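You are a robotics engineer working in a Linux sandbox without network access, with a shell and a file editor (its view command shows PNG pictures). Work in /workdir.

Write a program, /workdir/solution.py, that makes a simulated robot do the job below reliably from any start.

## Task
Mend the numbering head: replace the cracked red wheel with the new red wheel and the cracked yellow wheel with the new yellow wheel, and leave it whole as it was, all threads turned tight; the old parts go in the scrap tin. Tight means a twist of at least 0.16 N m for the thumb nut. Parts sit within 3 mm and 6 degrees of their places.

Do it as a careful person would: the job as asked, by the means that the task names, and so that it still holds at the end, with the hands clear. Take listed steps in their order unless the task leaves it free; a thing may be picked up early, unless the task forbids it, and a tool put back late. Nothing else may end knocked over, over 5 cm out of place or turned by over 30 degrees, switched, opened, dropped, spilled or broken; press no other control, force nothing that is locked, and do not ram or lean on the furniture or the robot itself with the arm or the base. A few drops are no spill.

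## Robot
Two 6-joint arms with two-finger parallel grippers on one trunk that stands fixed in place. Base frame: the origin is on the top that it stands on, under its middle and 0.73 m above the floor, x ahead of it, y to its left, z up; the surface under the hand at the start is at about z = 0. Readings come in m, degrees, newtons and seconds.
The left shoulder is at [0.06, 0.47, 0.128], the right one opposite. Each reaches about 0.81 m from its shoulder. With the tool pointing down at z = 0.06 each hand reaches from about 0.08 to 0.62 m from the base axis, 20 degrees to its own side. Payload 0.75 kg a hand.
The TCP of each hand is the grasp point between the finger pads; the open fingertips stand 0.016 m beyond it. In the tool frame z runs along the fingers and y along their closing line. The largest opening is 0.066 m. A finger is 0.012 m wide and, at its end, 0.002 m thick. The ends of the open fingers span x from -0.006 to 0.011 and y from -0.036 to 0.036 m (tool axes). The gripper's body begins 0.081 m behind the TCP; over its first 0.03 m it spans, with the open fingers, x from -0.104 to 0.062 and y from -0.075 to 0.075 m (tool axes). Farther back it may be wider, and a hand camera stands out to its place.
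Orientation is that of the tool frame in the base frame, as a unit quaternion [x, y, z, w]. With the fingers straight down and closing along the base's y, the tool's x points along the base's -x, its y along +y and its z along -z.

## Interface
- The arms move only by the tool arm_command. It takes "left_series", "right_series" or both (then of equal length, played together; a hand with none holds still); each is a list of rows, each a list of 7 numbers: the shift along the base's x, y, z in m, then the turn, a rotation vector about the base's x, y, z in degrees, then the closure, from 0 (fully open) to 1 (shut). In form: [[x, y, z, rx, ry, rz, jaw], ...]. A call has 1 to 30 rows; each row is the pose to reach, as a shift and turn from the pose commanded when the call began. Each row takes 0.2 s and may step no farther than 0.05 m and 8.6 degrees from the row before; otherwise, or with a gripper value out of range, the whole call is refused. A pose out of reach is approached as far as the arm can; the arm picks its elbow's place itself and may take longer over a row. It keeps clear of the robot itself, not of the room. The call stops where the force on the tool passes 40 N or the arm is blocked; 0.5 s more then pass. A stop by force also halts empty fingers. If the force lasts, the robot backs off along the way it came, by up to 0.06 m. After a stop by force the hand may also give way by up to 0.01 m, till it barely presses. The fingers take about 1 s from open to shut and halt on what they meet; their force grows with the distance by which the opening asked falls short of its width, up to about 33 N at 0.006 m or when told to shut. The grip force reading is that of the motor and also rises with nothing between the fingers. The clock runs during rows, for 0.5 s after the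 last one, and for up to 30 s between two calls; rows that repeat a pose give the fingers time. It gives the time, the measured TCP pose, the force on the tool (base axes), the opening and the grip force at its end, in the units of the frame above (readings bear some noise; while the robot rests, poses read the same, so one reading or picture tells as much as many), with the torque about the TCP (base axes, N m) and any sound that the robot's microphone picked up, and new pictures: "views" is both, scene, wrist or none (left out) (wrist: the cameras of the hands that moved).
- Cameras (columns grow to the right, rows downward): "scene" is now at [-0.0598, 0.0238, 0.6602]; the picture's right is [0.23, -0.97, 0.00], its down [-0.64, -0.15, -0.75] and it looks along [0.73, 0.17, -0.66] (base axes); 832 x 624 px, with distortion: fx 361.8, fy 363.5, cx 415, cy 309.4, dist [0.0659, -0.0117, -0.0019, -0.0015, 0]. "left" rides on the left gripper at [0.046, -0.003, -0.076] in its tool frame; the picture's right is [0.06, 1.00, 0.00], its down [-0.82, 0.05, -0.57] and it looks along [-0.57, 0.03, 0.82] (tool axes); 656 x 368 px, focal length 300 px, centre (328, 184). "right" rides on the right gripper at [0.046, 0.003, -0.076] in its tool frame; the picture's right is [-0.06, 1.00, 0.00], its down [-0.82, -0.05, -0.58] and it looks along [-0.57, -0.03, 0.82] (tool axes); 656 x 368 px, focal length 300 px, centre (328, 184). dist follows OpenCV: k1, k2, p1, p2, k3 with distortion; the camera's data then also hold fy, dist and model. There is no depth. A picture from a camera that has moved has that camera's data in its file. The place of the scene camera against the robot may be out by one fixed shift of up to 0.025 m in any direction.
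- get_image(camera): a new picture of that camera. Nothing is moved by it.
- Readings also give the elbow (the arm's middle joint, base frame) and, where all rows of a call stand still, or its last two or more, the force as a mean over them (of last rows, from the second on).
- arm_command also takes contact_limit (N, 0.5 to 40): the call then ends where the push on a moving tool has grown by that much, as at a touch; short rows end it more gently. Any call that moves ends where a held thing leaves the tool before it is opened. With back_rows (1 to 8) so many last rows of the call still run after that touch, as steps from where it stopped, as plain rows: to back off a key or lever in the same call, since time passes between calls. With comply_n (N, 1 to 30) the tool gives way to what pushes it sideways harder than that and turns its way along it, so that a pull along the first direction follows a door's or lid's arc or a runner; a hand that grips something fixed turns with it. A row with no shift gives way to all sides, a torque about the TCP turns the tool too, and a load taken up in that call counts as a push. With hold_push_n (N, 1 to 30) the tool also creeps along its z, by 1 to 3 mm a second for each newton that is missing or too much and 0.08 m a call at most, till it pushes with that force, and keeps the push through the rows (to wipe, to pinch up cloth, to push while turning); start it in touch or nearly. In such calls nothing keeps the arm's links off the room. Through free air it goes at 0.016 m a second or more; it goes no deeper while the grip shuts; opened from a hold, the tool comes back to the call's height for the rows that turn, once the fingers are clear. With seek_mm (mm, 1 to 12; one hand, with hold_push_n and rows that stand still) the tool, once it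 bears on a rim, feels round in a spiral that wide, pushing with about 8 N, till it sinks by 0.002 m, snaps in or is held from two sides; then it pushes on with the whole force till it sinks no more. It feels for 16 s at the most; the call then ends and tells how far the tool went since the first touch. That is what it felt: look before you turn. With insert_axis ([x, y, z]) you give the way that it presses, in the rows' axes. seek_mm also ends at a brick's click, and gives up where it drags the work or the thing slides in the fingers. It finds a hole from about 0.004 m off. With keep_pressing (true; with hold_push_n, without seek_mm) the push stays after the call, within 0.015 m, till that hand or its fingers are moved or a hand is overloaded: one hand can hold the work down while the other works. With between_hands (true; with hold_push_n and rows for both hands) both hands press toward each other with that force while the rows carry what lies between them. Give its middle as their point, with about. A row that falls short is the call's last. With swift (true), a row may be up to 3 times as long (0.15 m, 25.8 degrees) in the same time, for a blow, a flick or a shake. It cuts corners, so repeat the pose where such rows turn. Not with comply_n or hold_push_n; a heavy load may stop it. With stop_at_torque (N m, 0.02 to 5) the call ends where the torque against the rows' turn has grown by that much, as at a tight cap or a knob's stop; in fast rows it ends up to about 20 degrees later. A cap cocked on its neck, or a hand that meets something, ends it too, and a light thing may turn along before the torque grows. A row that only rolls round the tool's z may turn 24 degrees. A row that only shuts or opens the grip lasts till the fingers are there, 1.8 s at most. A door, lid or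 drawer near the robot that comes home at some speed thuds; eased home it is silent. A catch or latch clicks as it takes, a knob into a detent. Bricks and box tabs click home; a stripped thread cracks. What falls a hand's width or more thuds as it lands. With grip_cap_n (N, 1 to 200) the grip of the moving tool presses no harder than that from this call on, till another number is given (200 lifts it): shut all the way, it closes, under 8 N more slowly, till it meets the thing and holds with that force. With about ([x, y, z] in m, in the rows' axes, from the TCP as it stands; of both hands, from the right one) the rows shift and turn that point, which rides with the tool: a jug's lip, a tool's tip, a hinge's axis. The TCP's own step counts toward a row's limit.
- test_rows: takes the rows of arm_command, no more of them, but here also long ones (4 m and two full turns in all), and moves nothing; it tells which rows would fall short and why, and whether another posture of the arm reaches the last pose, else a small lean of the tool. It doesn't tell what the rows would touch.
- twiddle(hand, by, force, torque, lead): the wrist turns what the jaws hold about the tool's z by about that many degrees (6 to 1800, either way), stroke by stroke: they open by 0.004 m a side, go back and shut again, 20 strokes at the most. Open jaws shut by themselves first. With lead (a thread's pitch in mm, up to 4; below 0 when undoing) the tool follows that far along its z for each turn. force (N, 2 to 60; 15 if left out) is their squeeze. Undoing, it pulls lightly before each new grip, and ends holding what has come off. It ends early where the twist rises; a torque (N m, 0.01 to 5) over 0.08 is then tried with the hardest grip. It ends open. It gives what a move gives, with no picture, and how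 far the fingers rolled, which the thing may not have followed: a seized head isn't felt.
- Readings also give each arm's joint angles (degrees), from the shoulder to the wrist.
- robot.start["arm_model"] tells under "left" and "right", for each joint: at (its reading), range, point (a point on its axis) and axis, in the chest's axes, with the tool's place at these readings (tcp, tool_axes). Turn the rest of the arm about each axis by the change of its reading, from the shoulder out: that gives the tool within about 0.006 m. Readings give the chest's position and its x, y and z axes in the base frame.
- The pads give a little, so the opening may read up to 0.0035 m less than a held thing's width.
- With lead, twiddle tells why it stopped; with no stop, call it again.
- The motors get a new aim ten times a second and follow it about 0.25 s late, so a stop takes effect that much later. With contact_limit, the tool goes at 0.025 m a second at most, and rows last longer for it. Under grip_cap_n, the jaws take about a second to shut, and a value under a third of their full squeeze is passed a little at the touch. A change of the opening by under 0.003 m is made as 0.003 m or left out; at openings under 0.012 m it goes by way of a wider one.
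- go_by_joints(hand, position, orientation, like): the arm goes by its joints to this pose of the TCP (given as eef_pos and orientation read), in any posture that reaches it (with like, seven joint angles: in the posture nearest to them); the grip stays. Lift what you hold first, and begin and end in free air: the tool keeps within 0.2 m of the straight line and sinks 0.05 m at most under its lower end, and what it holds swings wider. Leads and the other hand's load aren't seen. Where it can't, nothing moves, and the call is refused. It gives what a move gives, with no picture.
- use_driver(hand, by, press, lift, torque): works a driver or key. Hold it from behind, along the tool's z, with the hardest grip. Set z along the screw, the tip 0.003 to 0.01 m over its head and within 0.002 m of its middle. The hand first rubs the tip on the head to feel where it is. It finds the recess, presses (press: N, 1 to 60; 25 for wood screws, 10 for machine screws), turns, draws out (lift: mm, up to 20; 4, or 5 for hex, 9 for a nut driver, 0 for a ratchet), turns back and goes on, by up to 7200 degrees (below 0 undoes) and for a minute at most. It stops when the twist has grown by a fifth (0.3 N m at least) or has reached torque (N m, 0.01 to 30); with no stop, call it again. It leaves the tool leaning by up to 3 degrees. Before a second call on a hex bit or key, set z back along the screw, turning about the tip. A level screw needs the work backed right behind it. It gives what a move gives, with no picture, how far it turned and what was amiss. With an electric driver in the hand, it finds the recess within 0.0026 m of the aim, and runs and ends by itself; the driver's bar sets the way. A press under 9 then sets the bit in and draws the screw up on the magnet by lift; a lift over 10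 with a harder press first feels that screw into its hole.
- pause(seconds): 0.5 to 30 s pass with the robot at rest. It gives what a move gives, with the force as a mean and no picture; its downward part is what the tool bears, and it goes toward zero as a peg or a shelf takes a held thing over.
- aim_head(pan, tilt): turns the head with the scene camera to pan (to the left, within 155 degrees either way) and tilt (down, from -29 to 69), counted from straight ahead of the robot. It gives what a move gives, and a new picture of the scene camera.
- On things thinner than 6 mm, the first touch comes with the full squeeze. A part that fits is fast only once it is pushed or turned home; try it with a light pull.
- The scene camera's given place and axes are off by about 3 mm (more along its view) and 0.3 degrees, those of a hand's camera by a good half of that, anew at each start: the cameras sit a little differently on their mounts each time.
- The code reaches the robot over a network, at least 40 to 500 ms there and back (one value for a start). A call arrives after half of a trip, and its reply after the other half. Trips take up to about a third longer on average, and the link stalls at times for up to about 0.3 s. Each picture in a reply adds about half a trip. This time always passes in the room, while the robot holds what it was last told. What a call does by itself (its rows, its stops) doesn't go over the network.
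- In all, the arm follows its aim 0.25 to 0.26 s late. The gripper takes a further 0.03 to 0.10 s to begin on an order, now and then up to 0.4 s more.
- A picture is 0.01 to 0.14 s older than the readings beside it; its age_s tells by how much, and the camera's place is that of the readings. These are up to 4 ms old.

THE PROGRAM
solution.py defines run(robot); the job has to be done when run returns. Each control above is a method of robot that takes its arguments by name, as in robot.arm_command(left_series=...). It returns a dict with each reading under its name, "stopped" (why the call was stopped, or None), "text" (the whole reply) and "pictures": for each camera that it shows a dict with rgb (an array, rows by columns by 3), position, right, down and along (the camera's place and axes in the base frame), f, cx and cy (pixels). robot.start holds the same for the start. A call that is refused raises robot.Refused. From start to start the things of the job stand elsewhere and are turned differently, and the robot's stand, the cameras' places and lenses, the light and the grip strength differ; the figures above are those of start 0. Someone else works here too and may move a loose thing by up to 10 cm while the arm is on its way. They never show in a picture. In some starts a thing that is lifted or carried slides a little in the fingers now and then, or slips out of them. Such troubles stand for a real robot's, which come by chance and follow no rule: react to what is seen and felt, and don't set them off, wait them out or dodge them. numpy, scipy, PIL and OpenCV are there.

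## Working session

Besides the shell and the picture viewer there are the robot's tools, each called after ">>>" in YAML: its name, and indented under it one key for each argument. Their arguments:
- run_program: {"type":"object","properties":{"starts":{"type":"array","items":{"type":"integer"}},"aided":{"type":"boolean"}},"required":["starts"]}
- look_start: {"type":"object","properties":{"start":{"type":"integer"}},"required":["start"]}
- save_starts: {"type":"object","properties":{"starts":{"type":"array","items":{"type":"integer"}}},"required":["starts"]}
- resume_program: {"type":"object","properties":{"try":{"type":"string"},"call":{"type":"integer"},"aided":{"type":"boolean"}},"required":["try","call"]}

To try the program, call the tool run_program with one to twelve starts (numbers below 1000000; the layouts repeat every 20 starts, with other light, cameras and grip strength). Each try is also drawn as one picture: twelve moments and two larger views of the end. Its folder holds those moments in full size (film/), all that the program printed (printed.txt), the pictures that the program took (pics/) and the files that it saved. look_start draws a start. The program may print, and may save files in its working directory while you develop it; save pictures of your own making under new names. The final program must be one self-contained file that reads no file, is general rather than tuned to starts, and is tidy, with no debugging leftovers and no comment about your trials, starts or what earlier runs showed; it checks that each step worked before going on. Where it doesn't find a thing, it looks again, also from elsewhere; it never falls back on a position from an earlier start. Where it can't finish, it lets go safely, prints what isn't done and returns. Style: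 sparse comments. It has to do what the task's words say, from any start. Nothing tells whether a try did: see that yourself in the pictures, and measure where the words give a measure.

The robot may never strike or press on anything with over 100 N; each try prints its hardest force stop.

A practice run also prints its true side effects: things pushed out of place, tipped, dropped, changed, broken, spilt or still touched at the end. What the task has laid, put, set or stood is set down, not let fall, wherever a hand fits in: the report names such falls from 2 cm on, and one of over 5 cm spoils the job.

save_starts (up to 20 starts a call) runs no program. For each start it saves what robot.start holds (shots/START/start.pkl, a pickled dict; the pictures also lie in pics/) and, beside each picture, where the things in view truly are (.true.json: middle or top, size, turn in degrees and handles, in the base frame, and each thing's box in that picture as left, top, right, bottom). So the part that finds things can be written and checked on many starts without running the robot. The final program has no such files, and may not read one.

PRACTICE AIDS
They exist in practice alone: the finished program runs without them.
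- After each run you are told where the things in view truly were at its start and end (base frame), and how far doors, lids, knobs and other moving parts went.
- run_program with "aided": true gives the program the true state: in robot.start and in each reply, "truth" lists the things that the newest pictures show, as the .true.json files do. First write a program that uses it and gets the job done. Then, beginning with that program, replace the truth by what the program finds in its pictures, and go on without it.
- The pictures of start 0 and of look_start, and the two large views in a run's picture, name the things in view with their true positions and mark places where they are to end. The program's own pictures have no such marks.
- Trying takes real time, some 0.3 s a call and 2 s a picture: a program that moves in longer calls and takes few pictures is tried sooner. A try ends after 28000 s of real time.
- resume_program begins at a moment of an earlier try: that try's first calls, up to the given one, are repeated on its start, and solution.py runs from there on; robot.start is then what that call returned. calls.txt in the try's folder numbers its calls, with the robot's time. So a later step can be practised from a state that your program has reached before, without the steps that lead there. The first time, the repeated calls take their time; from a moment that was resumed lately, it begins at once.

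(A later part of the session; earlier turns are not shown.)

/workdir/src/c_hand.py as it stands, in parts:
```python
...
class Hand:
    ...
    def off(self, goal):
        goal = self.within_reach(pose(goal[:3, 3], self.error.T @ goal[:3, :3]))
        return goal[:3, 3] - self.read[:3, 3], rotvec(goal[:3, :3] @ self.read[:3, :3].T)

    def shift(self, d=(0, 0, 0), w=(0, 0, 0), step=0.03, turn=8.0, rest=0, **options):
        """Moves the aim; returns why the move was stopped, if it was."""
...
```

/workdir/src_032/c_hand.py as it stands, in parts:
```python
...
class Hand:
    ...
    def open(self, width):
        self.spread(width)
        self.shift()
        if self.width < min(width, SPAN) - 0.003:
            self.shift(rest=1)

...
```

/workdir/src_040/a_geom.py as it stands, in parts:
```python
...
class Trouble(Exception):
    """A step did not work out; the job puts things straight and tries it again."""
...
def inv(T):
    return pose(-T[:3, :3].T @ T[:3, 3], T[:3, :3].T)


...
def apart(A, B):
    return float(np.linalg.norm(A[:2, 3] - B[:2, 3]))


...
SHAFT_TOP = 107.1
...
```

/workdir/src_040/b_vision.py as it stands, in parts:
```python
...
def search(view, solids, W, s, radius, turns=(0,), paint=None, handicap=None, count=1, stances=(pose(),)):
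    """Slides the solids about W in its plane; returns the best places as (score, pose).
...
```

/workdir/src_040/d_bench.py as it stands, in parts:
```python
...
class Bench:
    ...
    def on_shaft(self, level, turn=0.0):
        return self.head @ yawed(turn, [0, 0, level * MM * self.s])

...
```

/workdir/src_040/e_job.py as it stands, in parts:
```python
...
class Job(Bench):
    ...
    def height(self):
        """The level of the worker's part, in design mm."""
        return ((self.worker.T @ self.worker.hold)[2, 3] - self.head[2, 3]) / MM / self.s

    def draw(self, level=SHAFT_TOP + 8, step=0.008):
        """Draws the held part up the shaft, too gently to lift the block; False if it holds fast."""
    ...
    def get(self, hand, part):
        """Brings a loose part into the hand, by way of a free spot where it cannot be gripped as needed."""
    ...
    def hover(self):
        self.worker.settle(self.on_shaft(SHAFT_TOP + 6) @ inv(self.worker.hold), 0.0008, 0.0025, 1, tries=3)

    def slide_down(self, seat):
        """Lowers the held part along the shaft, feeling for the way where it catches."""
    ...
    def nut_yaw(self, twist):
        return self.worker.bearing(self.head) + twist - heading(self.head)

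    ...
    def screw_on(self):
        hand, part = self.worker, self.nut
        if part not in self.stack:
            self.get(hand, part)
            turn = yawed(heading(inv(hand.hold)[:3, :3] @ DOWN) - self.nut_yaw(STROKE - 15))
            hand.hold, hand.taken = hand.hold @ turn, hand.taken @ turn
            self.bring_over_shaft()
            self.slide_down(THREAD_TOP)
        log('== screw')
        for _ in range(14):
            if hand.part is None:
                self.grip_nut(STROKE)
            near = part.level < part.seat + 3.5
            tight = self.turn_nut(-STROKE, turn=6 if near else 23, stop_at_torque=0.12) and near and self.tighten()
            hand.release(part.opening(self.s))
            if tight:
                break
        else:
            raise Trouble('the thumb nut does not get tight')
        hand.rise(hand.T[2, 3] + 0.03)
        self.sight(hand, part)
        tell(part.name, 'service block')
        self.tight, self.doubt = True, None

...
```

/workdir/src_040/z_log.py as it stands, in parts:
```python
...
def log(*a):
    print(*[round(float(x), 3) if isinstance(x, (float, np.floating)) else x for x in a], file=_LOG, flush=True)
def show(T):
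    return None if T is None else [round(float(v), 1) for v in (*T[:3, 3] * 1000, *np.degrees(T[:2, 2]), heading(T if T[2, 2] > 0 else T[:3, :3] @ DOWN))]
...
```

```bash
cd /workdir && for d in runs/030_start* runs/040_start*; do echo -n "$(basename $d) "; grep 'on shaft thumb nut' $d/log.txt | awk '{a[NR]=$5} END{printf "first %s %s %s  last %s %s %s ", a[1],a[2],a[3],a[NR-2],a[NR-1],a[NR]}'; python - $d <<'E'
import sys,re
fz=[float(m.group(1)) for m in re.finditer(r" F \[[^,]+, [^,]+, ([^\]]+)\]", open(sys.argv[1]+'/log.txt').read())]
print('Fz', min(fz), max(fz), 'seeks', open(sys.argv[1]+'/log.txt').read().count('seek_mm'))
E
done; grep -n "scale" runs/040_start130/log.txt | head; grep -n "def slide_down" -A32 src/e_job.py
```

```text
030_start42 first 94.964 94.386 95.909  last 94.713 95.548 93.383 Fz -7.1 12.8 seeks 2
030_start47 first 98.753 96.845 99.092  last 104.239 106.573 105.493 Fz -9.5 15.7 seeks 5
030_start50 first 97.644 97.232 98.616  last 97.986 97.99 97.582 Fz -9.4 11.6 seeks 2
030_start52 first 96.64 95.957 98.097  last 98.219 97.888 96.235 Fz -8.2 12.1 seeks 5
030_start53 first 96.409 95.47 97.299  last 96.811 96.738 95.468 Fz -6.7 17.3 seeks 7
030_start55 first 97.297 96.821 98.182  last 98.836 97.868 97.052 Fz -9.9 13.7 seeks 4
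030_start59 first 93.235 94.242 93.802  last 95.648 96.399 95.858 Fz -4.9 12.6 seeks 4
030_start60 first 96.699 96.148 97.868  last 97.837 97.53 97.063 Fz -4.8 12.4 seeks 2
030_start64 first 97.188 96.421 97.749  last 98.436 97.677 96.378 Fz -8.2 12.6 seeks 3
030_start68 first 97.29 96.593 98.653  last 98.552 98.069 95.967 Fz -9.1 12.1 seeks 5
030_start71 first 96.635 95.438 97.936  last 97.108 96.706 94.22 Fz -14.0 11.3 seeks 4
030_start78 first 97.792 96.507 98.912  last 97.862 97.958 97.642 Fz -7.8 11.0 seeks 5
040_start120 first 97.293 96.62 98.328  last 99.038 98.642 97.448 Fz -7.0 12.6 seeks 5
040_start121 first 97.6 96.682 98.41  last 97.033 97.564 94.453 Fz -9.3 11.2 seeks 3
040_start122 first 97.186 96.604 98.65  last 97.377 97.076 95.46 Fz -9.6 13.8 seeks 4
040_start123 first 94.295 94.498 94.884  last 96.549 96.655 95.165 Fz -6.9 10.2 seeks 5
040_start124 first 97.172 96.198 97.163  last 98.03 97.212 96.332 Fz -4.2 12.0 seeks 3
040_start125 first 98.09 97.669 98.38  last 98.112 98.643 97.104 Fz -9.5 11.9 seeks 2
040_start126 first 95.116 94.657 95.67  last 94.181 95.826 95.601 Fz -6.9 14.5 seeks 5
040_start127 first 96.506 95.662 97.089  last 95.768 96.181 92.973 Fz -10.5 14.5 seeks 6
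040_start128 first 96.831 96.229 97.956  last 97.542 97.239 95.642 Fz -9.9 13.7 seeks 4
040_start129 first 97.592 96.852 98.377  last 99.161 97.841 94.882 Fz -11.1 12.2 seeks 6
040_start130 first 97.882 97.074 98.271  last 97.742 97.797 97.909 Fz -16.7 13.5 seeks 7
040_start131 first 97.55 97.21 97.402  last 98.724 97.745 95.719 Fz -7.9 13.2 seeks 3
599:    def slide_down(self, seat):
600-        """Lowers the held part along the shaft, feeling for the way where it catches."""
601-        hand, part = self.worker, self.worker.part
602-        spirals = [3, 3, 4.5, 4.5, 6]
603-        for _ in range(36):
604-            d, w = hand.off(self.on_shaft(seat) @ inv(hand.hold))
605-            steer = 0.6 * (self.height() > SHAFT_TOP)
606-            step = 0.004 if self.height() > 92 else 0.014
607-            hand.shift([*steer * d[:2], -np.clip(0.002 - d[2], 0.002, step)], w / 2, step=0.006)
608-            log('  rel', show(inv(self.head) @ hand.T @ hand.hold), 'level', self.height(), 'seat', seat)
609-            if self.height() < seat + 2.2 and hand.force[2] > 4.5 or self.height() < seat - 4:
610-                self.stack.append(part)
611-                part.level, part.turn = seat, 0.0
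612-                return
613-            if hand.force[2] > 6:
614-                if not spirals:
615-                    break
616-                caught = self.height()
617-                hand.shift(rest=3, hold_push_n=6, seek_mm=spirals.pop(0))
618-                if self.height() > max(caught - 1.5, SHAFT_TOP - 4) and apart(hand.T @ hand.hold, self.head) > 0.0035:
619-                    hand.rise(hand.T[2, 3] + 0.012)
620-                    self.hover()
621-        self.draw()
622-        raise Trouble(f'the {part.name} does not go down the shaft')
623-
624-    def nut_yaw(self, twist):
625-        return self.worker.bearing(self.head) + twist - heading(self.head)
626-
627-    def grip_nut(self, twist):
628-        """Takes the nut with the wrist wound up, and bears down so that the loose block stays put."""
629-        self.doubt = self.nut
630-        self.worker.rise(self.cruise())
631-        self.grasp(self.worker, self.nut, self.nut.grip(self.nut_yaw(twist), self.s))
```

```bash
cd /workdir && python - <<'E'
import glob,re
for d in sorted(glob.glob('runs/030_start*')+glob.glob('runs/040_start*')):
    L=open(d+'/log.txt').read().splitlines()
    out={}; cur=None; F=0; seq=[]
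    for l in L:
        m=re.search(r" F \[[^,]+, [^,]+, ([^\]]+)\]", l)
        if m: F=float(m.group(1))
        if l.startswith('== bring'): cur=l[9:]; seq=out[cur]=[]
        if 'seek_mm' in l:
            m=re.search(r"first touch': \[[^,]+, [^,]+, ([^\]]+)\]", l); seq.append('S%.1f'%(1000*float(m.group(1))) if m else 'S')
        m=re.search(r'level ([\d.]+) seat ([\d.]+)',l)
        if m and F>4.5: seq.append(round(float(m.group(1))-float(m.group(2)),1))
    print(d[5:], 'Y',out.get('yellow wheel',[None])[-1:], 'P', out.get('end plate',[None])[-1:], 'N', out.get('thumb nut'))
E
```

```text
030_start42 Y [-0.8] P [-1.5] N [-0.1]
030_start47 Y [0.1] P [-2.9] N []
030_start50 Y [-0.5] P [0.1] N [2.5, 'S-0.7', 1.9]
030_start52 Y [-1.0] P [-0.8] N [4.6, 'S-2.9', 1.8]
030_start53 Y [-0.1] P [-0.3] N [-0.7]
030_start55 Y [-0.7] P [-0.4] N [-0.0]
030_start59 Y [-0.3] P [-2.0] N [4.1, 'S-4.7', -1.4]
030_start60 Y [-1.8] P [-0.7] N [0.5]
030_start64 Y [-0.5] P [-1.0] N [0.9]
030_start68 Y [-0.9] P [-0.4] N [2.4, 'S-0.5', 1.9]
030_start71 Y [-0.4] P [-1.4] N [1.6]
030_start78 Y [0.1] P [-2.8] N [4.3, 'S-5.1', -1.2]
040_start120 Y [0.1] P [-0.4] N [0.1]
040_start121 Y [-1.3] P [-2.1] N [0.8]
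040_start122 Y [-0.1] P [-1.1] N [0.1]
040_start123 Y [-0.6] P [-2.2] N [3.7, 2.8, 'S-1.1', -1.2]
040_start124 Y [-0.7] P [-1.7] N [-1.5]
040_start125 Y [0.3] P [-1.5] N [1.4]
040_start126 Y [-0.4] P [0.2] N [-0.6]
040_start127 Y [-0.5] P [-1.0] N [4.4, 'S-2.4', 1.8]
040_start128 Y [-0.4] P [-1.0] N [1.9]
040_start129 Y [-0.3] P [-1.3] N [3.0, 'S-0.6', 2.6, 2.3, 'S-0.8', 1.3]
040_start130 Y [-0.3] P [-0.8] N [5.5, 'S-1.9', 3.5, 'S-0.4', 3.3, 'S-1.2', 2.1]
040_start131 Y [-0.7] P [-0.9] N [1.9]
```

```bash
cd /workdir && python - <<'E'
p='src/e_job.py'
s=open(p).read()
a=s.index("    def slide_down(self, seat):"); b=s.index("    def nut_yaw(self, twist):")
new='''    def slide_down(self, seat):
        """Puts the held part on the shaft. One that holds fast above its seat is left there."""
        part = self.worker.part
        if not self.feel_down(seat) and self.draw(step=0.004):
            raise Trouble(f'the {part.name} does not go down the shaft')
        self.stack.append(part)
        part.level, part.turn = seat, 0.0

    def feel_down(self, seat):
        """Lowers the held part, feeling for the way where it catches; True once it is down or holds fast."""
        hand, spirals = self.worker, [3, 3, 4.5, 4.5, 6]
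        for _ in range(36):
            d, w = hand.off(self.on_shaft(seat) @ inv(hand.hold))
            steer = 0.6 * (self.height() > SHAFT_TOP)
            step = 0.004 if self.height() > 92 else 0.014
            hand.shift([*steer * d[:2], -np.clip(0.002 - d[2], 0.002, step)], w / 2, step=0.006)
            log('  rel', show(inv(self.head) @ hand.T @ hand.hold), 'level', self.height(), 'seat', seat)
            if self.height() < seat + 2.2 and hand.force[2] > 4.5 or self.height() < seat - 4:
                return True
            if hand.force[2] > 6:
                if not spirals:
                    break
                caught = self.height()
                hand.shift(rest=3, hold_push_n=6, seek_mm=spirals.pop(0))
                if self.height() > max(caught - 1.5, SHAFT_TOP - 4) and apart(hand.T @ hand.hold, self.head) > 0.0035:
                    if not self.draw(step=0.004):
                        return True
                    self.hover()
        return False

'''
s=s[:a]+new+s[b:]
assert "near = part.level < part.seat + 3.5" in s
s=s.replace("near = part.level < part.seat + 3.5","near = part.level < part.seat + 5")
open(p,'w').write(s)
E
dev/mk.sh; grep -n "^ *534\b\|^ *53[0-9]" runs/040_start130/calls.txt | cut -c1-120 | head -12; cat dev/x_101.py
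```

```text
530:530 895.9 s arm_command
531:531 897.2 s arm_command
532:532 898.4 s arm_command
533:533 899.6 s arm_command
534:534 901.6 s arm_command
535:535 903.7 s arm_command
536:536 907.3 s arm_command
537:537 909.1 s arm_command
538:538 909.6 s get_image
539:539 911.7 s arm_command
def _run(robot):
    job = Job(robot)
    job.stack = [job.white, job.red, job.blue, job.yellow]
    job.old_red.scrapped = job.old_yellow.scrapped = True
    job.red.at = job.yellow.at = pose()
    job.survey()
    job.red.at = job.yellow.at = None
    job.inspected = True
    job.plate.at = job.on_board([0.40, 0.40])
    job.run()
```

>>> run_program:
  starts: [130,132,133,134,135,136,137,138,139,140,141,142]

```text
start 130: the program ran to its end; ended at 1166 s after 661 calls; force stops 0; side effects: none; picture: runs/041_start130/film.png
truly, at the start (base frame, m): white wheel middle [0.307, 0.072, 0.041], turned -87.0 degrees; red wheel middle [0.327, 0.188, 0.012], turned -106.0 degrees; blue wheel middle [0.307, 0.072, 0.067], turned -87.0 degrees; yellow wheel middle [0.345, 0.4, 0.012], turned -107.0 degrees; end plate middle [0.307, 0.064, 0.091], turned -87.0 degrees; thumb nut middle [0.307, 0.072, 0.104], turned -87.0 degrees; cracked red wheel middle [0.307, 0.072, 0.054], turned -87.0 degrees; cracked yellow wheel middle [0.307, 0.072, 0.08], turned -87.0 degrees; scrap tin top [0.371, -0.134, 0.01], turned -87.0 degrees; postage printer print key middle [0.565, -0.401, 0.124], slid to -0.0 (shut 0.0, open 0.003); numbering press knob middle [0.309, -0.624, 0.069], turned to -0.0 degrees (shut 0.0, open 18.0); postage printer middle [0.578, -0.401, 0.057], turned -87.0 degrees; numbering press middle [0.313, -0.623, 0.037], turned -87.0 degrees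; library seal press lever middle [0.235, 0.525, 0.127], turned to -0.0 degrees (shut 0.0, open 26.0); coin counting bank zero key middle [0.47, 0.59, 0.074], slid to -0.0 (shut 0.0, open 0.003); picture postcard middle [0.68, 0.565, 0.303], turned -87.0 degrees
truly, at the end (base frame, m): white wheel middle [0.306, 0.073, 0.041], turned -87.0 degrees; red wheel middle [0.306, 0.073, 0.054], turned -87.0 degrees; blue wheel middle [0.306, 0.073, 0.067], turned -88.0 degrees; yellow wheel middle [0.306, 0.073, 0.08], turned -88.0 degrees; end plate middle [0.306, 0.065, 0.091], turned -88.0 degrees; thumb nut middle [0.306, 0.073, 0.104], turned 18.0 degrees; cracked red wheel middle [0.368, -0.105, 0.017], turned -141.0 degrees; cracked yellow wheel middle [0.372, -0.167, 0.017], turned -105.0 degrees; scrap tin top [0.371, -0.134, 0.01], turned -87.0 degrees; library seal press lever middle [0.235, 0.525, 0.127], turned to -0.0 degrees (shut 0.0, open 26.0); library seal press seal die middle [0.262, 0.526, 0.053], slid to -0.0 (shut 0.0, open 0.016); numbering press knob middle [0.309, -0.624, 0.069], turned to -0.0 degrees (shut 0.0, open 18.0); library seal press middle [0.262, 0.526, 0.044], turned -88.0 degrees; coin counting bank zero key middle [0.47, 0.59, 0.074], slid to -0.0 (shut 0.0, open 0.003); numbering press middle [0.313, -0.623, 0.037], turned -87.0 degrees; hole punch lever middle [0.231, 0.714, 0.069], turned to -0.0 degrees (shut 0.0, open 20.0)
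truly, parts that move: postage printer print key slides from 0 (shut) to 3 (open) mm: -0 at the start, -0 to -0 on the way, -0 at the end; numbering press knob turns from 0 (shut) to 18 (open) degrees: -0 at the start, -0 to -0 on the way, -0 at the end; library seal press lever turns from 0 (shut) to 26 (open) degrees: -0 at the start, -0 to -0 on the way, -0 at the end; coin counting bank zero key slides from 0 (shut) to 3 (open) mm: -0 at the start, -0 to -0 on the way, -0 at the end; library seal press seal die slides from 0 (shut) to 16 (open) mm: -0 at the start, -0 to -0 on the way, -0 at the end; hole punch lever turns from 0 (shut) to 20 (open) degrees: -0 at the start, -0 to -0 on the way, -0 at the end; sleeve heat sealer bar turns from 0 (shut) to 24 (open) degrees: -0 at the start, -0 to -0 on the way, -0 at the end

start 132: the program ran to its end; ended at 792 s after 609 calls; force stops 0; side effects: none; picture: runs/041_start132/film.png
truly, at the start (base frame, m): white wheel middle [0.336, 0.127, 0.046], turned -92.0 degrees; red wheel middle [0.364, 0.254, 0.016], turned -92.0 degrees; blue wheel middle [0.336, 0.127, 0.074], turned -92.0 degrees; yellow wheel middle [0.368, 0.46, 0.013], turned -14.0 degrees; end plate middle [0.336, 0.119, 0.1], turned -92.0 degrees; thumb nut middle [0.336, 0.127, 0.113], turned -92.0 degrees; cracked red wheel middle [0.336, 0.127, 0.06], turned -92.0 degrees; cracked yellow wheel middle [0.336, 0.127, 0.088], turned -92.0 degrees; scrap tin top [0.382, -0.071, 0.014], turned -92.0 degrees; scrap tin middle [0.382, -0.071, 0.021], turned -92.0 degrees; service block middle [0.336, 0.127, 0.063], turned -92.0 degrees; grey baize board middle [0.336, 0.127, 0.003], turned -92.0 degrees; leaflet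 middle [0.584, -0.034, 0.134], turned -92.0 degrees; library seal press lever middle [0.305, 0.584, 0.13], turned to -0.0 degrees (shut 0.0, open 26.0); sleeve heat sealer bar middle [0.605, 0.34, 0.094], turned to -0.0 degrees (shut 0.0, open 24.0); library seal press seal die middle [0.332, 0.583, 0.056], slid to -0.0 (shut 0.0, open 0.016)
truly, at the end (base frame, m): white wheel middle [0.336, 0.127, 0.046], turned -93.0 degrees; red wheel middle [0.336, 0.126, 0.06], turned -94.0 degrees; blue wheel middle [0.337, 0.126, 0.074], turned -94.0 degrees; yellow wheel middle [0.337, 0.126, 0.088], turned -93.0 degrees; end plate middle [0.336, 0.119, 0.1], turned -94.0 degrees; thumb nut middle [0.336, 0.126, 0.113], turned -67.0 degrees; cracked red wheel middle [0.384, -0.035, 0.021], turned -111.0 degrees; cracked yellow wheel middle [0.381, -0.094, 0.021], turned 178.0 degrees; scrap tin top [0.382, -0.071, 0.014], turned -92.0 degrees; library seal press lever middle [0.305, 0.584, 0.13], turned to -0.0 degrees (shut 0.0, open 26.0); numbering press knob middle [0.276, -0.566, 0.073], turned to -0.0 degrees (shut 0.0, open 18.0); library seal press seal die middle [0.332, 0.583, 0.056], slid to -0.0 (shut 0.0, open 0.016); numbering press middle [0.279, -0.566, 0.041], turned -92.0 degrees; library seal press middle [0.332, 0.583, 0.048], turned -92.0 degrees; postage printer print key middle [0.551, -0.368, 0.128], slid to -0.0 (shut 0.0, open 0.003); coin counting bank zero key middle [0.545, 0.628, 0.078], slid to -0.0 (shut 0.0, open 0.003)
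truly, parts that move: library seal press lever turns from 0 (shut) to 26 (open) degrees: -0 at the start, -0 to -0 on the way, -0 at the end; sleeve heat sealer bar turns from 0 (shut) to 24 (open) degrees: -0 at the start, -0 to -0 on the way, -0 at the end; library seal press seal die slides from 0 (shut) to 16 (open) mm: -0 at the start, -0 to -0 on the way, -0 at the end; numbering press knob turns from 0 (shut) to 18 (open) degrees: -0 at the start, -0 to -0 on the way, -0 at the end; postage printer print key slides from 0 (shut) to 3 (open) mm: -0 at the start, -0 to -0 on the way, -0 at the end; coin counting bank zero key slides from 0 (shut) to 3 (open) mm: -0 at the start, -0 to -0 on the way, -0 at the end

start 133: the program ran to its end; ended at 842 s after 571 calls; force stops 0; side effects: none; picture: runs/041_start133/film.png
truly, at the start (base frame, m): white wheel middle [0.317, 0.157, 0.042], turned -88.0 degrees; red wheel middle [0.393, 0.311, 0.014], turned -150.0 degrees; blue wheel middle [0.317, 0.157, 0.069], turned -88.0 degrees; yellow wheel middle [0.357, 0.49, 0.011], turned 141.0 degrees; end plate middle [0.317, 0.15, 0.093], turned -88.0 degrees; thumb nut middle [0.317, 0.157, 0.106], turned -88.0 degrees; cracked red wheel middle [0.317, 0.157, 0.055], turned -88.0 degrees; cracked yellow wheel middle [0.317, 0.157, 0.082], turned -88.0 degrees; scrap tin top [0.376, -0.035, 0.011], turned -88.0 degrees; scrap tin middle [0.376, -0.035, 0.018], turned -88.0 degrees; service block middle [0.317, 0.157, 0.058], turned -88.0 degrees; grey baize board middle [0.317, 0.157, 0.002], turned -88.0 degrees; leaflet middle [0.563, 0.024, 0.121], turned -88.0 degrees; sleeve heat sealer bar middle [0.568, 0.392, 0.093],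 turned to -0.0 degrees (shut 0.0, open 24.0); library seal press lever middle [0.249, 0.61, 0.129], turned to -0.0 degrees (shut 0.0, open 26.0); postage printer print key middle [0.572, -0.318, 0.126], slid to -0.0 (shut 0.0, open 0.003)
truly, at the end (base frame, m): white wheel middle [0.313, 0.157, 0.042], turned -91.0 degrees; red wheel middle [0.314, 0.157, 0.055], turned -91.0 degrees; blue wheel middle [0.314, 0.157, 0.069], turned -91.0 degrees; yellow wheel middle [0.313, 0.158, 0.082], turned -92.0 degrees; end plate middle [0.313, 0.15, 0.093], turned -91.0 degrees; thumb nut middle [0.314, 0.157, 0.106], turned -176.0 degrees; cracked red wheel middle [0.374, -0.01, 0.018], turned -70.0 degrees; cracked yellow wheel middle [0.383, -0.062, 0.018], turned -177.0 degrees; scrap tin top [0.377, -0.035, 0.011], turned -88.0 degrees; library seal press lever middle [0.249, 0.61, 0.129], turned to -0.0 degrees (shut 0.0, open 26.0); numbering press knob middle [0.314, -0.538, 0.071], turned to -0.0 degrees (shut 0.0, open 18.0); library seal press seal die middle [0.276, 0.611, 0.055], slid to -0.0 (shut 0.0, open 0.016); numbering press middle [0.317, -0.538, 0.039], turned -88.0 degrees; library seal press middle [0.276, 0.611, 0.046], turned -88.0 degrees; sleeve heat sealer bar middle [0.568, 0.392, 0.093], turned to -0.0 degrees (shut 0.0, open 24.0); postage printer print key middle [0.572, -0.318, 0.126], slid to -0.0 (shut 0.0, open 0.003)
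truly, parts that move: sleeve heat sealer bar turns from 0 (shut) to 24 (open) degrees: -0 at the start, -0 to -0 on the way, -0 at the end; library seal press lever turns from 0 (shut) to 26 (open) degrees: -0 at the start, -0 to -0 on the way, -0 at the end; postage printer print key slides from 0 (shut) to 3 (open) mm: -0 at the start, -0 to -0 on the way, -0 at the end; library seal press seal die slides from 0 (shut) to 16 (open) mm: -0 at the start, -0 to -0 on the way, -0 at the end; coin counting bank zero key slides from 0 (shut) to 3 (open) mm: -0 at the start, -0 to -0 on the way, -0 at the end; numbering press knob turns from 0 (shut) to 18 (open) degrees: -0 at the start, -0 to -0 on the way, -0 at the end

start 134: the program ran to its end; ended at 923 s after 568 calls; force stops 0; side effects: none; picture: runs/041_start134/film.png
truly, at the start (base frame, m): white wheel middle [0.31, 0.087, 0.042], turned -86.0 degrees; red wheel middle [0.3, 0.263, 0.013], turned -105.0 degrees; blue wheel middle [0.31, 0.087, 0.069], turned -86.0 degrees; yellow wheel middle [0.36, 0.373, 0.013], turned 104.0 degrees; end plate middle [0.31, 0.079, 0.093], turned -86.0 degrees; thumb nut middle [0.31, 0.087, 0.106], turned -86.0 degrees; cracked red wheel middle [0.31, 0.087, 0.055], turned -86.0 degrees; cracked yellow wheel middle [0.31, 0.087, 0.082], turned -86.0 degrees; scrap tin top [0.374, -0.112, 0.01], turned -86.0 degrees; numbering press knob middle [0.327, -0.609, 0.069], turned to -0.0 degrees (shut 0.0, open 18.0); postage printer print key middle [0.578, -0.381, 0.125], slid to -0.0 (shut 0.0, open 0.003); service block middle [0.31, 0.087, 0.058], turned -86.0 degrees; grey baize board middle [0.31, 0.087, 0.0], turned -86.0 degrees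; numbering press middle [0.33, -0.608, 0.037], turned -86.0 degrees; sleeve heat sealer bar middle [0.553, 0.329, 0.091], turned to -0.0 degrees (shut 0.0, open 24.0); postage printer middle [0.59, -0.38, 0.057], turned -86.0 degrees
truly, at the end (base frame, m): white wheel middle [0.31, 0.087, 0.042], turned -87.0 degrees; red wheel middle [0.31, 0.087, 0.055], turned -87.0 degrees; blue wheel middle [0.31, 0.087, 0.069], turned -87.0 degrees; yellow wheel middle [0.31, 0.087, 0.082], turned -87.0 degrees; end plate middle [0.31, 0.079, 0.093], turned -86.0 degrees; thumb nut middle [0.31, 0.087, 0.106], turned -166.0 degrees; cracked red wheel middle [0.375, -0.104, 0.017], turned -139.0 degrees; cracked yellow wheel middle [0.377, -0.146, 0.017], turned -69.0 degrees; scrap tin top [0.375, -0.112, 0.01], turned -86.0 degrees; library seal press lever middle [0.228, 0.537, 0.127], turned to -0.0 degrees (shut 0.0, open 26.0); library seal press seal die middle [0.255, 0.539, 0.053], slid to -0.0 (shut 0.0, open 0.016); numbering press knob middle [0.327, -0.609, 0.069], turned to -0.0 degrees (shut 0.0, open 18.0); library seal press middle [0.255, 0.539, 0.044], turned -86.0 degrees; coin counting bank zero key middle [0.462, 0.608, 0.074], slid to -0.0 (shut 0.0, open 0.003); numbering press middle [0.33, -0.608, 0.037], turned -86.0 degrees; hole punch lever middle [0.22, 0.727, 0.069], turned to -0.0 degrees (shut 0.0, open 20.0)
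truly, parts that move: numbering press knob turns from 0 (shut) to 18 (open) degrees: -0 at the start, -0 to -0 on the way, -0 at the end; postage printer print key slides from 0 (shut) to 3 (open) mm: -0 at the start, -0 to -0 on the way, -0 at the end; sleeve heat sealer bar turns from 0 (shut) to 24 (open) degrees: -0 at the start, -0 to -0 on the way, -0 at the end; library seal press lever turns from 0 (shut) to 26 (open) degrees: -0 at the start, -0 to -0 on the way, -0 at the end; library seal press seal die slides from 0 (shut) to 16 (open) mm: -0 at the start, -0 to -0 on the way, -0 at the end; coin counting bank zero key slides from 0 (shut) to 3 (open) mm: -0 at the start, -0 to -0 on the way, -0 at the end; hole punch lever turns from 0 (shut) to 20 (open) degrees: -0 at the start, -0 to -0 on the way, -0 at the end

start 135: the program ran to its end; ended at 971 s after 764 calls; force stops 0; side effects: none; picture: runs/041_start135/film.png
truly, at the start (base frame, m): white wheel middle [0.317, 0.171, 0.036], turned -89.0 degrees; red wheel middle [0.373, 0.278, 0.008], turned 26.0 degrees; blue wheel middle [0.317, 0.171, 0.063], turned -89.0 degrees; yellow wheel middle [0.437, 0.427, 0.008], turned -167.0 degrees; end plate middle [0.317, 0.163, 0.087], turned -89.0 degrees; thumb nut middle [0.317, 0.171, 0.1], turned -89.0 degrees; cracked red wheel middle [0.317, 0.171, 0.049], turned -89.0 degrees; cracked yellow wheel middle [0.317, 0.171, 0.076], turned -89.0 degrees; scrap tin top [0.371, -0.028, 0.006], turned -89.0 degrees; scrap tin middle [0.371, -0.028, 0.013], turned -89.0 degrees; library seal press lever middle [0.259, 0.625, 0.123], turned to -0.0 degrees (shut 0.0, open 26.0); sleeve heat sealer bar middle [0.573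, 0.399, 0.086], turned to -0.0 degrees (shut 0.0, open 24.0); service block middle [0.317, 0.171, 0.052], turned -89.0 degrees; library seal press seal die middle [0.287, 0.625, 0.049], slid to -0.0 (shut 0.0, open 0.016); grey baize board middle [0.317, 0.171, -0.004], turned -89.0 degrees; library seal press middle [0.287, 0.625, 0.04], turned -89.0 degrees
truly, at the end (base frame, m): white wheel middle [0.317, 0.171, 0.036], turned -90.0 degrees; red wheel middle [0.317, 0.171, 0.049], turned -88.0 degrees; blue wheel middle [0.317, 0.171, 0.063], turned -90.0 degrees; yellow wheel middle [0.317, 0.171, 0.076], turned -90.0 degrees; end plate middle [0.317, 0.164, 0.087], turned -89.0 degrees; thumb nut middle [0.304, 0.185, 0.104], turned 73.0 degrees; cracked red wheel middle [0.37, 0.002, 0.012], turned -108.0 degrees; cracked yellow wheel middle [0.377, -0.052, 0.012], turned -180.0 degrees; scrap tin top [0.371, -0.027, 0.006], turned -89.0 degrees; library seal press lever middle [0.259, 0.625, 0.123], turned to -0.0 degrees (shut 0.0, open 26.0); numbering press knob middle [0.297, -0.525, 0.065], turned to -0.0 degrees (shut 0.0, open 18.0); library seal press seal die middle [0.287, 0.625, 0.049], slid to -0.0 (shut 0.0, open 0.016); numbering press middle [0.3, -0.525, 0.033], turned -89.0 degrees; library seal press middle [0.287, 0.625, 0.04], turned -89.0 degrees; sleeve heat sealer bar middle [0.573, 0.399, 0.086], turned to -0.0 degrees (shut 0.0, open 24.0); postage printer print key middle [0.56, -0.311, 0.12], slid to -0.0 (shut 0.0, open 0.003)
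truly, parts that move: library seal press lever turns from 0 (shut) to 26 (open) degrees: -0 at the start, -0 to -0 on the way, -0 at the end; sleeve heat sealer bar turns from 0 (shut) to 24 (open) degrees: -0 at the start, -0 to -0 on the way, -0 at the end; library seal press seal die slides from 0 (shut) to 16 (open) mm: -0 at the start, -0 to -0 on the way, -0 at the end; postage printer print key slides from 0 (shut) to 3 (open) mm: -0 at the start, -0 to -0 on the way, -0 at the end; coin counting bank zero key slides from 0 (shut) to 3 (open) mm: -0 at the start, -0 to -0 on the way, -0 at the end; numbering press knob turns from 0 (shut) to 18 (open) degrees: -0 at the start, -0 to -0 on the way, -0 at the end
Stopped, as the thumb nut is nowhere to be seen. Not done: tighten the thumb nut.

start 136: the program ran to its end; ended at 885 s after 572 calls; force stops 0; side effects: none; picture: runs/041_start136/film.png
truly, at the start (base frame, m): white wheel middle [0.357, 0.169, 0.043], turned -97.0 degrees; red wheel middle [0.378, 0.329, 0.015], turned -177.0 degrees; blue wheel middle [0.357, 0.169, 0.07], turned -97.0 degrees; yellow wheel middle [0.395, 0.43, 0.015], turned 136.0 degrees; end plate middle [0.356, 0.161, 0.095], turned -97.0 degrees; thumb nut middle [0.357, 0.169, 0.108], turned -97.0 degrees; cracked red wheel middle [0.357, 0.169, 0.057], turned -97.0 degrees; cracked yellow wheel middle [0.357, 0.169, 0.083], turned -97.0 degrees; scrap tin top [0.387, -0.043, 0.012], turned -97.0 degrees; scrap tin middle [0.387, -0.043, 0.02], turned -97.0 degrees; service block middle [0.357, 0.169, 0.059], turned -97.0 degrees; grey baize board middle [0.357, 0.169, 0.002], turned -97.0 degrees; leaflet middle [0.585, -0.057, 0.122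], turned -99.0 degrees; sleeve heat sealer bar middle [0.642, 0.362, 0.092], turned to -0.0 degrees (shut 0.0, open 24.0); library seal press lever middle [0.361, 0.627, 0.129], turned to -0.0 degrees (shut 0.0, open 26.0); sleeve heat sealer middle [0.631, 0.363, 0.034], turned -97.0 degrees
truly, at the end (base frame, m): white wheel middle [0.356, 0.169, 0.043], turned -98.0 degrees; red wheel middle [0.356, 0.169, 0.057], turned -100.0 degrees; blue wheel middle [0.357, 0.169, 0.07], turned -98.0 degrees; yellow wheel middle [0.357, 0.169, 0.083], turned -98.0 degrees; end plate middle [0.355, 0.161, 0.095], turned -97.0 degrees; thumb nut middle [0.357, 0.169, 0.108], turned -156.0 degrees; cracked red wheel middle [0.391, -0.033, 0.019], turned -79.0 degrees; cracked yellow wheel middle [0.38, -0.08, 0.019], turned 137.0 degrees; scrap tin top [0.387, -0.043, 0.012], turned -97.0 degrees; numbering press knob middle [0.245, -0.517, 0.071], turned to -0.0 degrees (shut 0.0, open 18.0); library seal press lever middle [0.361, 0.627, 0.129], turned to -0.0 degrees (shut 0.0, open 26.0); numbering press middle [0.248, -0.518, 0.039], turned -97.0 degrees; library seal press seal die middle [0.388, 0.624, 0.055], slid to -0.0 (shut 0.0, open 0.016); postage printer print key middle [0.534, -0.341, 0.126], slid to -0.0 (shut 0.0, open 0.003); library seal press middle [0.388, 0.624, 0.046], turned -97.0 degrees; postcard bundle middle [0.543, -0.568, 0.051], turned -116.0 degrees
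truly, parts that move: sleeve heat sealer bar turns from 0 (shut) to 24 (open) degrees: -0 at the start, -0 to -0 on the way, -0 at the end; library seal press lever turns from 0 (shut) to 26 (open) degrees: -0 at the start, -0 to -0 on the way, -0 at the end; library seal press seal die slides from 0 (shut) to 16 (open) mm: -0 at the start, -0 to -0 on the way, -0 at the end; numbering press knob turns from 0 (shut) to 18 (open) degrees: -0 at the start, -0 to -0 on the way, -0 at the end; postage printer print key slides from 0 (shut) to 3 (open) mm: -0 at the start, -0 to -0 on the way, -0 at the end

start 137: the program ran to its end; ended at 832 s after 658 calls; force stops 0; side effects: none; picture: runs/041_start137/film.png
truly, at the start (base frame, m): white wheel middle [0.322, 0.069, 0.041], turned -88.0 degrees; red wheel middle [0.389, 0.271, 0.012], turned 78.0 degrees; blue wheel middle [0.322, 0.069, 0.067], turned -88.0 degrees; yellow wheel middle [0.363, 0.341, 0.012], turned -10.0 degrees; end plate middle [0.322, 0.062, 0.092], turned -88.0 degrees; thumb nut middle [0.322, 0.069, 0.105], turned -88.0 degrees; cracked red wheel middle [0.322, 0.069, 0.054], turned -88.0 degrees; cracked yellow wheel middle [0.322, 0.069, 0.081], turned -88.0 degrees; scrap tin top [0.382, -0.139, 0.009], turned -88.0 degrees; postage printer print key middle [0.574, -0.408, 0.123], slid to -0.0 (shut 0.0, open 0.003); sleeve heat sealer bar middle [0.574, 0.303, 0.089], turned to -0.0 degrees (shut 0.0, open 24.0); numbering press knob middle [0.315, -0.626, 0.068], turned to -0.0 degrees (shut 0.0, open 18.0); sleeve heat sealer middle [0.563, 0.302, 0.031], turned -88.0 degrees; postage printer middle [0.586, -0.407, 0.056], turned -88.0 degrees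; numbering press middle [0.319, -0.626, 0.036], turned -88.0 degrees; service block middle [0.322, 0.069, 0.057], turned -88.0 degrees
truly, at the end (base frame, m): white wheel middle [0.322, 0.068, 0.041], turned -88.0 degrees; red wheel middle [0.322, 0.068, 0.054], turned -88.0 degrees; blue wheel middle [0.322, 0.068, 0.067], turned -88.0 degrees; yellow wheel middle [0.322, 0.068, 0.081], turned -88.0 degrees; end plate middle [0.322, 0.061, 0.092], turned -89.0 degrees; thumb nut middle [0.322, 0.068, 0.105], turned 118.0 degrees; cracked red wheel middle [0.384, -0.117, 0.016], turned -107.0 degrees; cracked yellow wheel middle [0.386, -0.166, 0.016], turned 109.0 degrees; scrap tin top [0.382, -0.139, 0.009], turned -88.0 degrees; library seal press lever middle [0.256, 0.523, 0.126], turned to -0.0 degrees (shut 0.0, open 26.0); library seal press seal die middle [0.283, 0.524, 0.052], slid to -0.0 (shut 0.0, open 0.016); numbering press knob middle [0.315, -0.626, 0.068], turned to -0.0 degrees (shut 0.0, open 18.0); library seal press middle [0.283, 0.524, 0.043], turned -88.0 degrees; coin counting bank zero key middle [0.492, 0.585, 0.073], slid to -0.0 (shut 0.0, open 0.003); numbering press middle [0.319, -0.626, 0.036], turned -88.0 degrees; postage printer print key middle [0.574, -0.408, 0.123], slid to -0.0 (shut 0.0, open 0.003)
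truly, parts that move: postage printer print key slides from 0 (shut) to 3 (open) mm: -0 at the start, -0 to -0 on the way, -0 at the end; sleeve heat sealer bar turns from 0 (shut) to 24 (open) degrees: -0 at the start, -0 to -0 on the way, -0 at the end; numbering press knob turns from 0 (shut) to 18 (open) degrees: -0 at the start, -0 to -0 on the way, -0 at the end; library seal press lever turns from 0 (shut) to 26 (open) degrees: -0 at the start, -0 to -0 on the way, -0 at the end; library seal press seal die slides from 0 (shut) to 16 (open) mm: -0 at the start, -0 to -0 on the way, -0 at the end; coin counting bank zero key slides from 0 (shut) to 3 (open) mm: -0 at the start, -0 to -0 on the way, -0 at the end; hole punch lever turns from 0 (shut) to 20 (open) degrees: -0 at the start, -0 to -0 on the way, -0 at the end

start 138: the program ran to its end; ended at 697 s after 572 calls; force stops 0; side effects: none; picture: runs/041_start138/film.png
truly, at the start (base frame, m): white wheel middle [0.305, 0.015, 0.046], turned -87.0 degrees; red wheel middle [0.378, 0.2, 0.017], turned 35.0 degrees; blue wheel middle [0.305, 0.015, 0.073], turned -87.0 degrees; yellow wheel middle [0.396, 0.33, 0.017], turned 26.0 degrees; end plate middle [0.306, 0.008, 0.098], turned -87.0 degrees; thumb nut middle [0.305, 0.015, 0.111], turned -87.0 degrees; cracked red wheel middle [0.305, 0.015, 0.06], turned -87.0 degrees; cracked yellow wheel middle [0.305, 0.015, 0.087], turned -87.0 degrees; scrap tin top [0.369, -0.185, 0.014], turned -87.0 degrees; postage printer print key middle [0.568, -0.456, 0.129], slid to -0.0 (shut 0.0, open 0.003); service block middle [0.305, 0.015, 0.063], turned -87.0 degrees; postage printer middle [0.58, -0.455, 0.062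], turned -87.0 degrees; grey baize board middle [0.305, 0.015, 0.005], turned -87.0 degrees; numbering press knob middle [0.313, -0.68, 0.074], turned to -0.0 degrees (shut 0.0, open 18.0); sleeve heat sealer bar middle [0.552, 0.254, 0.096], turned to -0.0 degrees (shut 0.0, open 24.0); numbering press middle [0.317, -0.68, 0.042], turned -87.0 degrees
truly, at the end (base frame, m): white wheel middle [0.306, 0.015, 0.046], turned -87.0 degrees; red wheel middle [0.306, 0.014, 0.06], turned -87.0 degrees; blue wheel middle [0.306, 0.014, 0.073], turned -87.0 degrees; yellow wheel middle [0.306, 0.014, 0.087], turned -87.0 degrees; end plate middle [0.306, 0.007, 0.098], turned -87.0 degrees; thumb nut middle [0.306, 0.014, 0.111], turned 121.0 degrees; cracked red wheel middle [0.37, -0.166, 0.021], turned 148.0 degrees; cracked yellow wheel middle [0.371, -0.215, 0.021], turned 147.0 degrees; scrap tin top [0.369, -0.186, 0.014], turned -87.0 degrees; library seal press lever middle [0.23, 0.467, 0.132], turned to -0.0 degrees (shut 0.0, open 26.0); library seal press seal die middle [0.257, 0.468, 0.058], slid to -0.0 (shut 0.0, open 0.016); library seal press middle [0.257, 0.468, 0.049], turned -87.0 degrees; coin counting bank zero key middle [0.464, 0.535, 0.079], slid to -0.0 (shut 0.0, open 0.003); hole punch lever middle [0.224, 0.657, 0.074], turned to -0.0 degrees (shut 0.0, open 20.0); numbering press knob middle [0.313, -0.68, 0.074], turned to -0.0 degrees (shut 0.0, open 18.0); postage printer print key middle [0.568, -0.456, 0.129], slid to -0.0 (shut 0.0, open 0.003)
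truly, parts that move: postage printer print key slides from 0 (shut) to 3 (open) mm: -0 at the start, -0 to -0 on the way, -0 at the end; numbering press knob turns from 0 (shut) to 18 (open) degrees: -0 at the start, -0 to -0 on the way, -0 at the end; sleeve heat sealer bar turns from 0 (shut) to 24 (open) degrees: -0 at the start, -0 to -0 on the way, -0 at the end; library seal press lever turns from 0 (shut) to 26 (open) degrees: -0 at the start, -0 to -0 on the way, -0 at the end; library seal press seal die slides from 0 (shut) to 16 (open) mm: -0 at the start, -0 to -0 on the way, -0 at the end; coin counting bank zero key slides from 0 (shut) to 3 (open) mm: -0 at the start, -0 to -0 on the way, -0 at the end; hole punch lever turns from 0 (shut) to 20 (open) degrees: -0 at the start, -0 to -0 on the way, -0 at the end; coin counting bank lid turns from 0 (shut) to 100 (open) degrees: -0 at the start, -0 to -0 on the way, -0 at the end

start 139: the program ran to its end; ended at 749 s after 554 calls; force stops 0; side effects: none; picture: runs/041_start139/film.png
truly, at the start (base frame, m): white wheel middle [0.354, 0.112, 0.04], turned -92.0 degrees; red wheel middle [0.477, 0.204, 0.011], turned 4.0 degrees; blue wheel middle [0.354, 0.112, 0.066], turned -92.0 degrees; yellow wheel middle [0.402, 0.431, 0.011], turned -72.0 degrees; end plate middle [0.354, 0.105, 0.09], turned -92.0 degrees; thumb nut middle [0.354, 0.112, 0.103], turned -92.0 degrees; cracked red wheel middle [0.354, 0.112, 0.053], turned -92.0 degrees; cracked yellow wheel middle [0.354, 0.112, 0.079], turned -92.0 degrees; scrap tin top [0.403, -0.091, 0.009], turned -92.0 degrees; scrap tin middle [0.403, -0.091, 0.015], turned -92.0 degrees; service block middle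 [0.354, 0.112, 0.055], turned -92.0 degrees; grey baize board middle [0.354, 0.112, -0.001], turned -92.0 degrees; leaflet middle [0.612, -0.04, 0.127], turned -92.0 degrees; library seal press lever middle [0.316, 0.568, 0.126], turned to -0.0 degrees (shut 0.0, open 26.0); sleeve heat sealer bar middle [0.62, 0.33, 0.09], turned to -0.0 degrees (shut 0.0, open 24.0); library seal press seal die middle [0.343, 0.568, 0.052], slid to -0.0 (shut 0.0, open 0.016)
truly, at the end (base frame, m): white wheel middle [0.354, 0.112, 0.04], turned -92.0 degrees; red wheel middle [0.355, 0.112, 0.053], turned -93.0 degrees; blue wheel middle [0.355, 0.112, 0.066], turned -93.0 degrees; yellow wheel middle [0.354, 0.112, 0.079], turned -93.0 degrees; end plate middle [0.354, 0.105, 0.09], turned -92.0 degrees; thumb nut middle [0.354, 0.112, 0.103], turned 49.0 degrees; cracked red wheel middle [0.409, -0.071, 0.015], turned -146.0 degrees; cracked yellow wheel middle [0.406, -0.124, 0.015], turned 178.0 degrees; scrap tin top [0.404, -0.091, 0.009], turned -92.0 degrees; library seal press lever middle [0.316, 0.568, 0.126], turned to -0.0 degrees (shut 0.0, open 26.0); numbering press knob middle [0.305, -0.582, 0.068], turned to -0.0 degrees (shut 0.0, open 18.0); library seal press seal die middle [0.343, 0.568, 0.052], slid to -0.0 (shut 0.0, open 0.016); library seal press middle [0.343, 0.568, 0.043], turned -92.0 degrees; numbering press middle [0.309, -0.582, 0.036], turned -92.0 degrees; postage printer print key middle [0.577, -0.379, 0.124], slid to -0.0 (shut 0.0, open 0.003); hole punch lever middle [0.326, 0.758, 0.068], turned to -0.0 degrees (shut 0.0, open 20.0)
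truly, parts that move: library seal press lever turns from 0 (shut) to 26 (open) degrees: -0 at the start, -0 to -0 on the way, -0 at the end; sleeve heat sealer bar turns from 0 (shut) to 24 (open) degrees: -0 at the start, -0 to -0 on the way, -0 at the end; library seal press seal die slides from 0 (shut) to 16 (open) mm: -0 at the start, -0 to -0 on the way, -0 at the end; hole punch lever turns from 0 (shut) to 20 (open) degrees: -0 at the start, -0 to -0 on the way, -0 at the end; numbering press knob turns from 0 (shut) to 18 (open) degrees: -0 at the start, -0 to -0 on the way, -0 at the end; postage printer print key slides from 0 (shut) to 3 (open) mm: -0 at the start, -0 to -0 on the way, -0 at the end; coin counting bank zero key slides from 0 (shut) to 3 (open) mm: -0 at the start, -0 to -0 on the way, -0 at the end

start 140: the program ran to its end; ended at 738 s after 512 calls; force stops 0; side effects: none; picture: runs/041_start140/film.png
truly, at the start (base frame, m): white wheel middle [0.35, 0.026, 0.047], turned -95.0 degrees; red wheel middle [0.379, 0.148, 0.018], turned -86.0 degrees; blue wheel middle [0.35, 0.026, 0.073], turned -95.0 degrees; yellow wheel middle [0.493, 0.319, 0.018], turned 40.0 degrees; end plate middle [0.35, 0.019, 0.098], turned -95.0 degrees; thumb nut middle [0.35, 0.026, 0.111], turned -95.0 degrees; cracked red wheel middle [0.35, 0.026, 0.06], turned -95.0 degrees; cracked yellow wheel middle [0.35, 0.026, 0.086], turned -95.0 degrees; scrap tin top [0.386, -0.185, 0.015], turned -95.0 degrees; scrap tin middle [0.386, -0.185, 0.022], turned -95.0 degrees; service block middle [0.35, 0.026, 0.063], turned -95.0 degrees; grey baize board middle [0.35, 0.026, 0.005], turned -95.0 degrees; leaflet middle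 [0.594, -0.156, 0.131], turned -91.0 degrees; library seal press lever middle [0.339, 0.484, 0.132], turned to -0.0 degrees (shut 0.0, open 26.0); sleeve heat sealer bar middle [0.628, 0.228, 0.096], turned to -0.0 degrees (shut 0.0, open 24.0); library seal press seal die middle [0.366, 0.482, 0.058], slid to -0.0 (shut 0.0, open 0.016)
truly, at the end (base frame, m): white wheel middle [0.35, 0.026, 0.047], turned -94.0 degrees; red wheel middle [0.379, 0.148, 0.018], turned -84.0 degrees; blue wheel middle [0.449, 0.22, 0.018], turned -169.0 degrees; yellow wheel middle [0.494, 0.319, 0.018], turned 40.0 degrees; end plate middle [0.275, 0.184, 0.016], turned -92.0 degrees; thumb nut middle [0.35, 0.103, 0.018], turned 109.0 degrees; cracked red wheel middle [0.389, -0.159, 0.022], turned -149.0 degrees; cracked yellow wheel middle [0.384, -0.209, 0.022], turned 175.0 degrees; scrap tin top [0.387, -0.185, 0.015], turned -95.0 degrees; library seal press lever middle [0.339, 0.484, 0.132], turned to -0.0 degrees (shut 0.0, open 26.0); library seal press seal die middle [0.366, 0.482, 0.058], slid to -0.0 (shut 0.0, open 0.016); library seal press middle [0.366, 0.482, 0.05], turned -95.0 degrees; numbering press knob middle [0.259, -0.663, 0.075], turned to -0.0 degrees (shut 0.0, open 18.0); hole punch lever middle [0.361, 0.673, 0.075], turned to -0.0 degrees (shut 0.0, open 20.0); postage printer print key middle [0.543, -0.478, 0.13], slid to -0.0 (shut 0.0, open 0.003); numbering press middle [0.263, -0.664, 0.043], turned -95.0 degrees
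truly, parts that move: library seal press lever turns from 0 (shut) to 26 (open) degrees: -0 at the start, -0 to -0 on the way, -0 at the end; sleeve heat sealer bar turns from 0 (shut) to 24 (open) degrees: -0 at the start, -0 to -0 on the way, -0 at the end; library seal press seal die slides from 0 (shut) to 16 (open) mm: -0 at the start, -0 to -0 on the way, -0 at the end; hole punch lever turns from 0 (shut) to 20 (open) degrees: -0 at the start, -0 to -0 on the way, -0 at the end; numbering press knob turns from 0 (shut) to 18 (open) degrees: -0 at the start, -0 to -0 on the way, -0 at the end; postage printer print key slides from 0 (shut) to 3 (open) mm: -0 at the start, -0 to -0 on the way, -0 at the end; coin counting bank zero key slides from 0 (shut) to 3 (open) mm: -0 at the start, -0 to -0 on the way, -0 at the end
Stopped, as the red wheel is nowhere to be seen. Not done: put on the red wheel, put on the blue wheel, put on the yellow wheel, put on the end plate, tighten the thumb nut.

start 141: the program ran to its end; ended at 867 s after 574 calls; force stops 0; side effects: none; picture: runs/041_start141/film.png
truly, at the start (base frame, m): white wheel middle [0.341, 0.149, 0.042], turned -87.0 degrees; red wheel middle [0.378, 0.26, 0.013], turned -123.0 degrees; blue wheel middle [0.341, 0.149, 0.069], turned -87.0 degrees; yellow wheel middle [0.333, 0.478, 0.013], turned 148.0 degrees; end plate middle [0.342, 0.141, 0.094], turned -87.0 degrees; thumb nut middle [0.341, 0.149, 0.107], turned -87.0 degrees; cracked red wheel middle [0.341, 0.149, 0.055], turned -87.0 degrees; cracked yellow wheel middle [0.341, 0.149, 0.082], turned -87.0 degrees; scrap tin top [0.401, -0.05, 0.01], turned -87.0 degrees; scrap tin middle [0.401, -0.05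, 0.018], turned -87.0 degrees; service block middle [0.341, 0.149, 0.058], turned -87.0 degrees; grey baize board middle [0.341, 0.149, 0.001], turned -87.0 degrees; library seal press lever middle [0.27, 0.601, 0.128], turned to -0.0 degrees (shut 0.0, open 26.0); sleeve heat sealer bar middle [0.59, 0.386, 0.091], turned to -0.0 degrees (shut 0.0, open 24.0); leaflet middle [0.6, 0.001, 0.134], turned -90.0 degrees; library seal press seal die middle [0.297, 0.603, 0.054], slid to -0.0 (shut 0.0, open 0.016)
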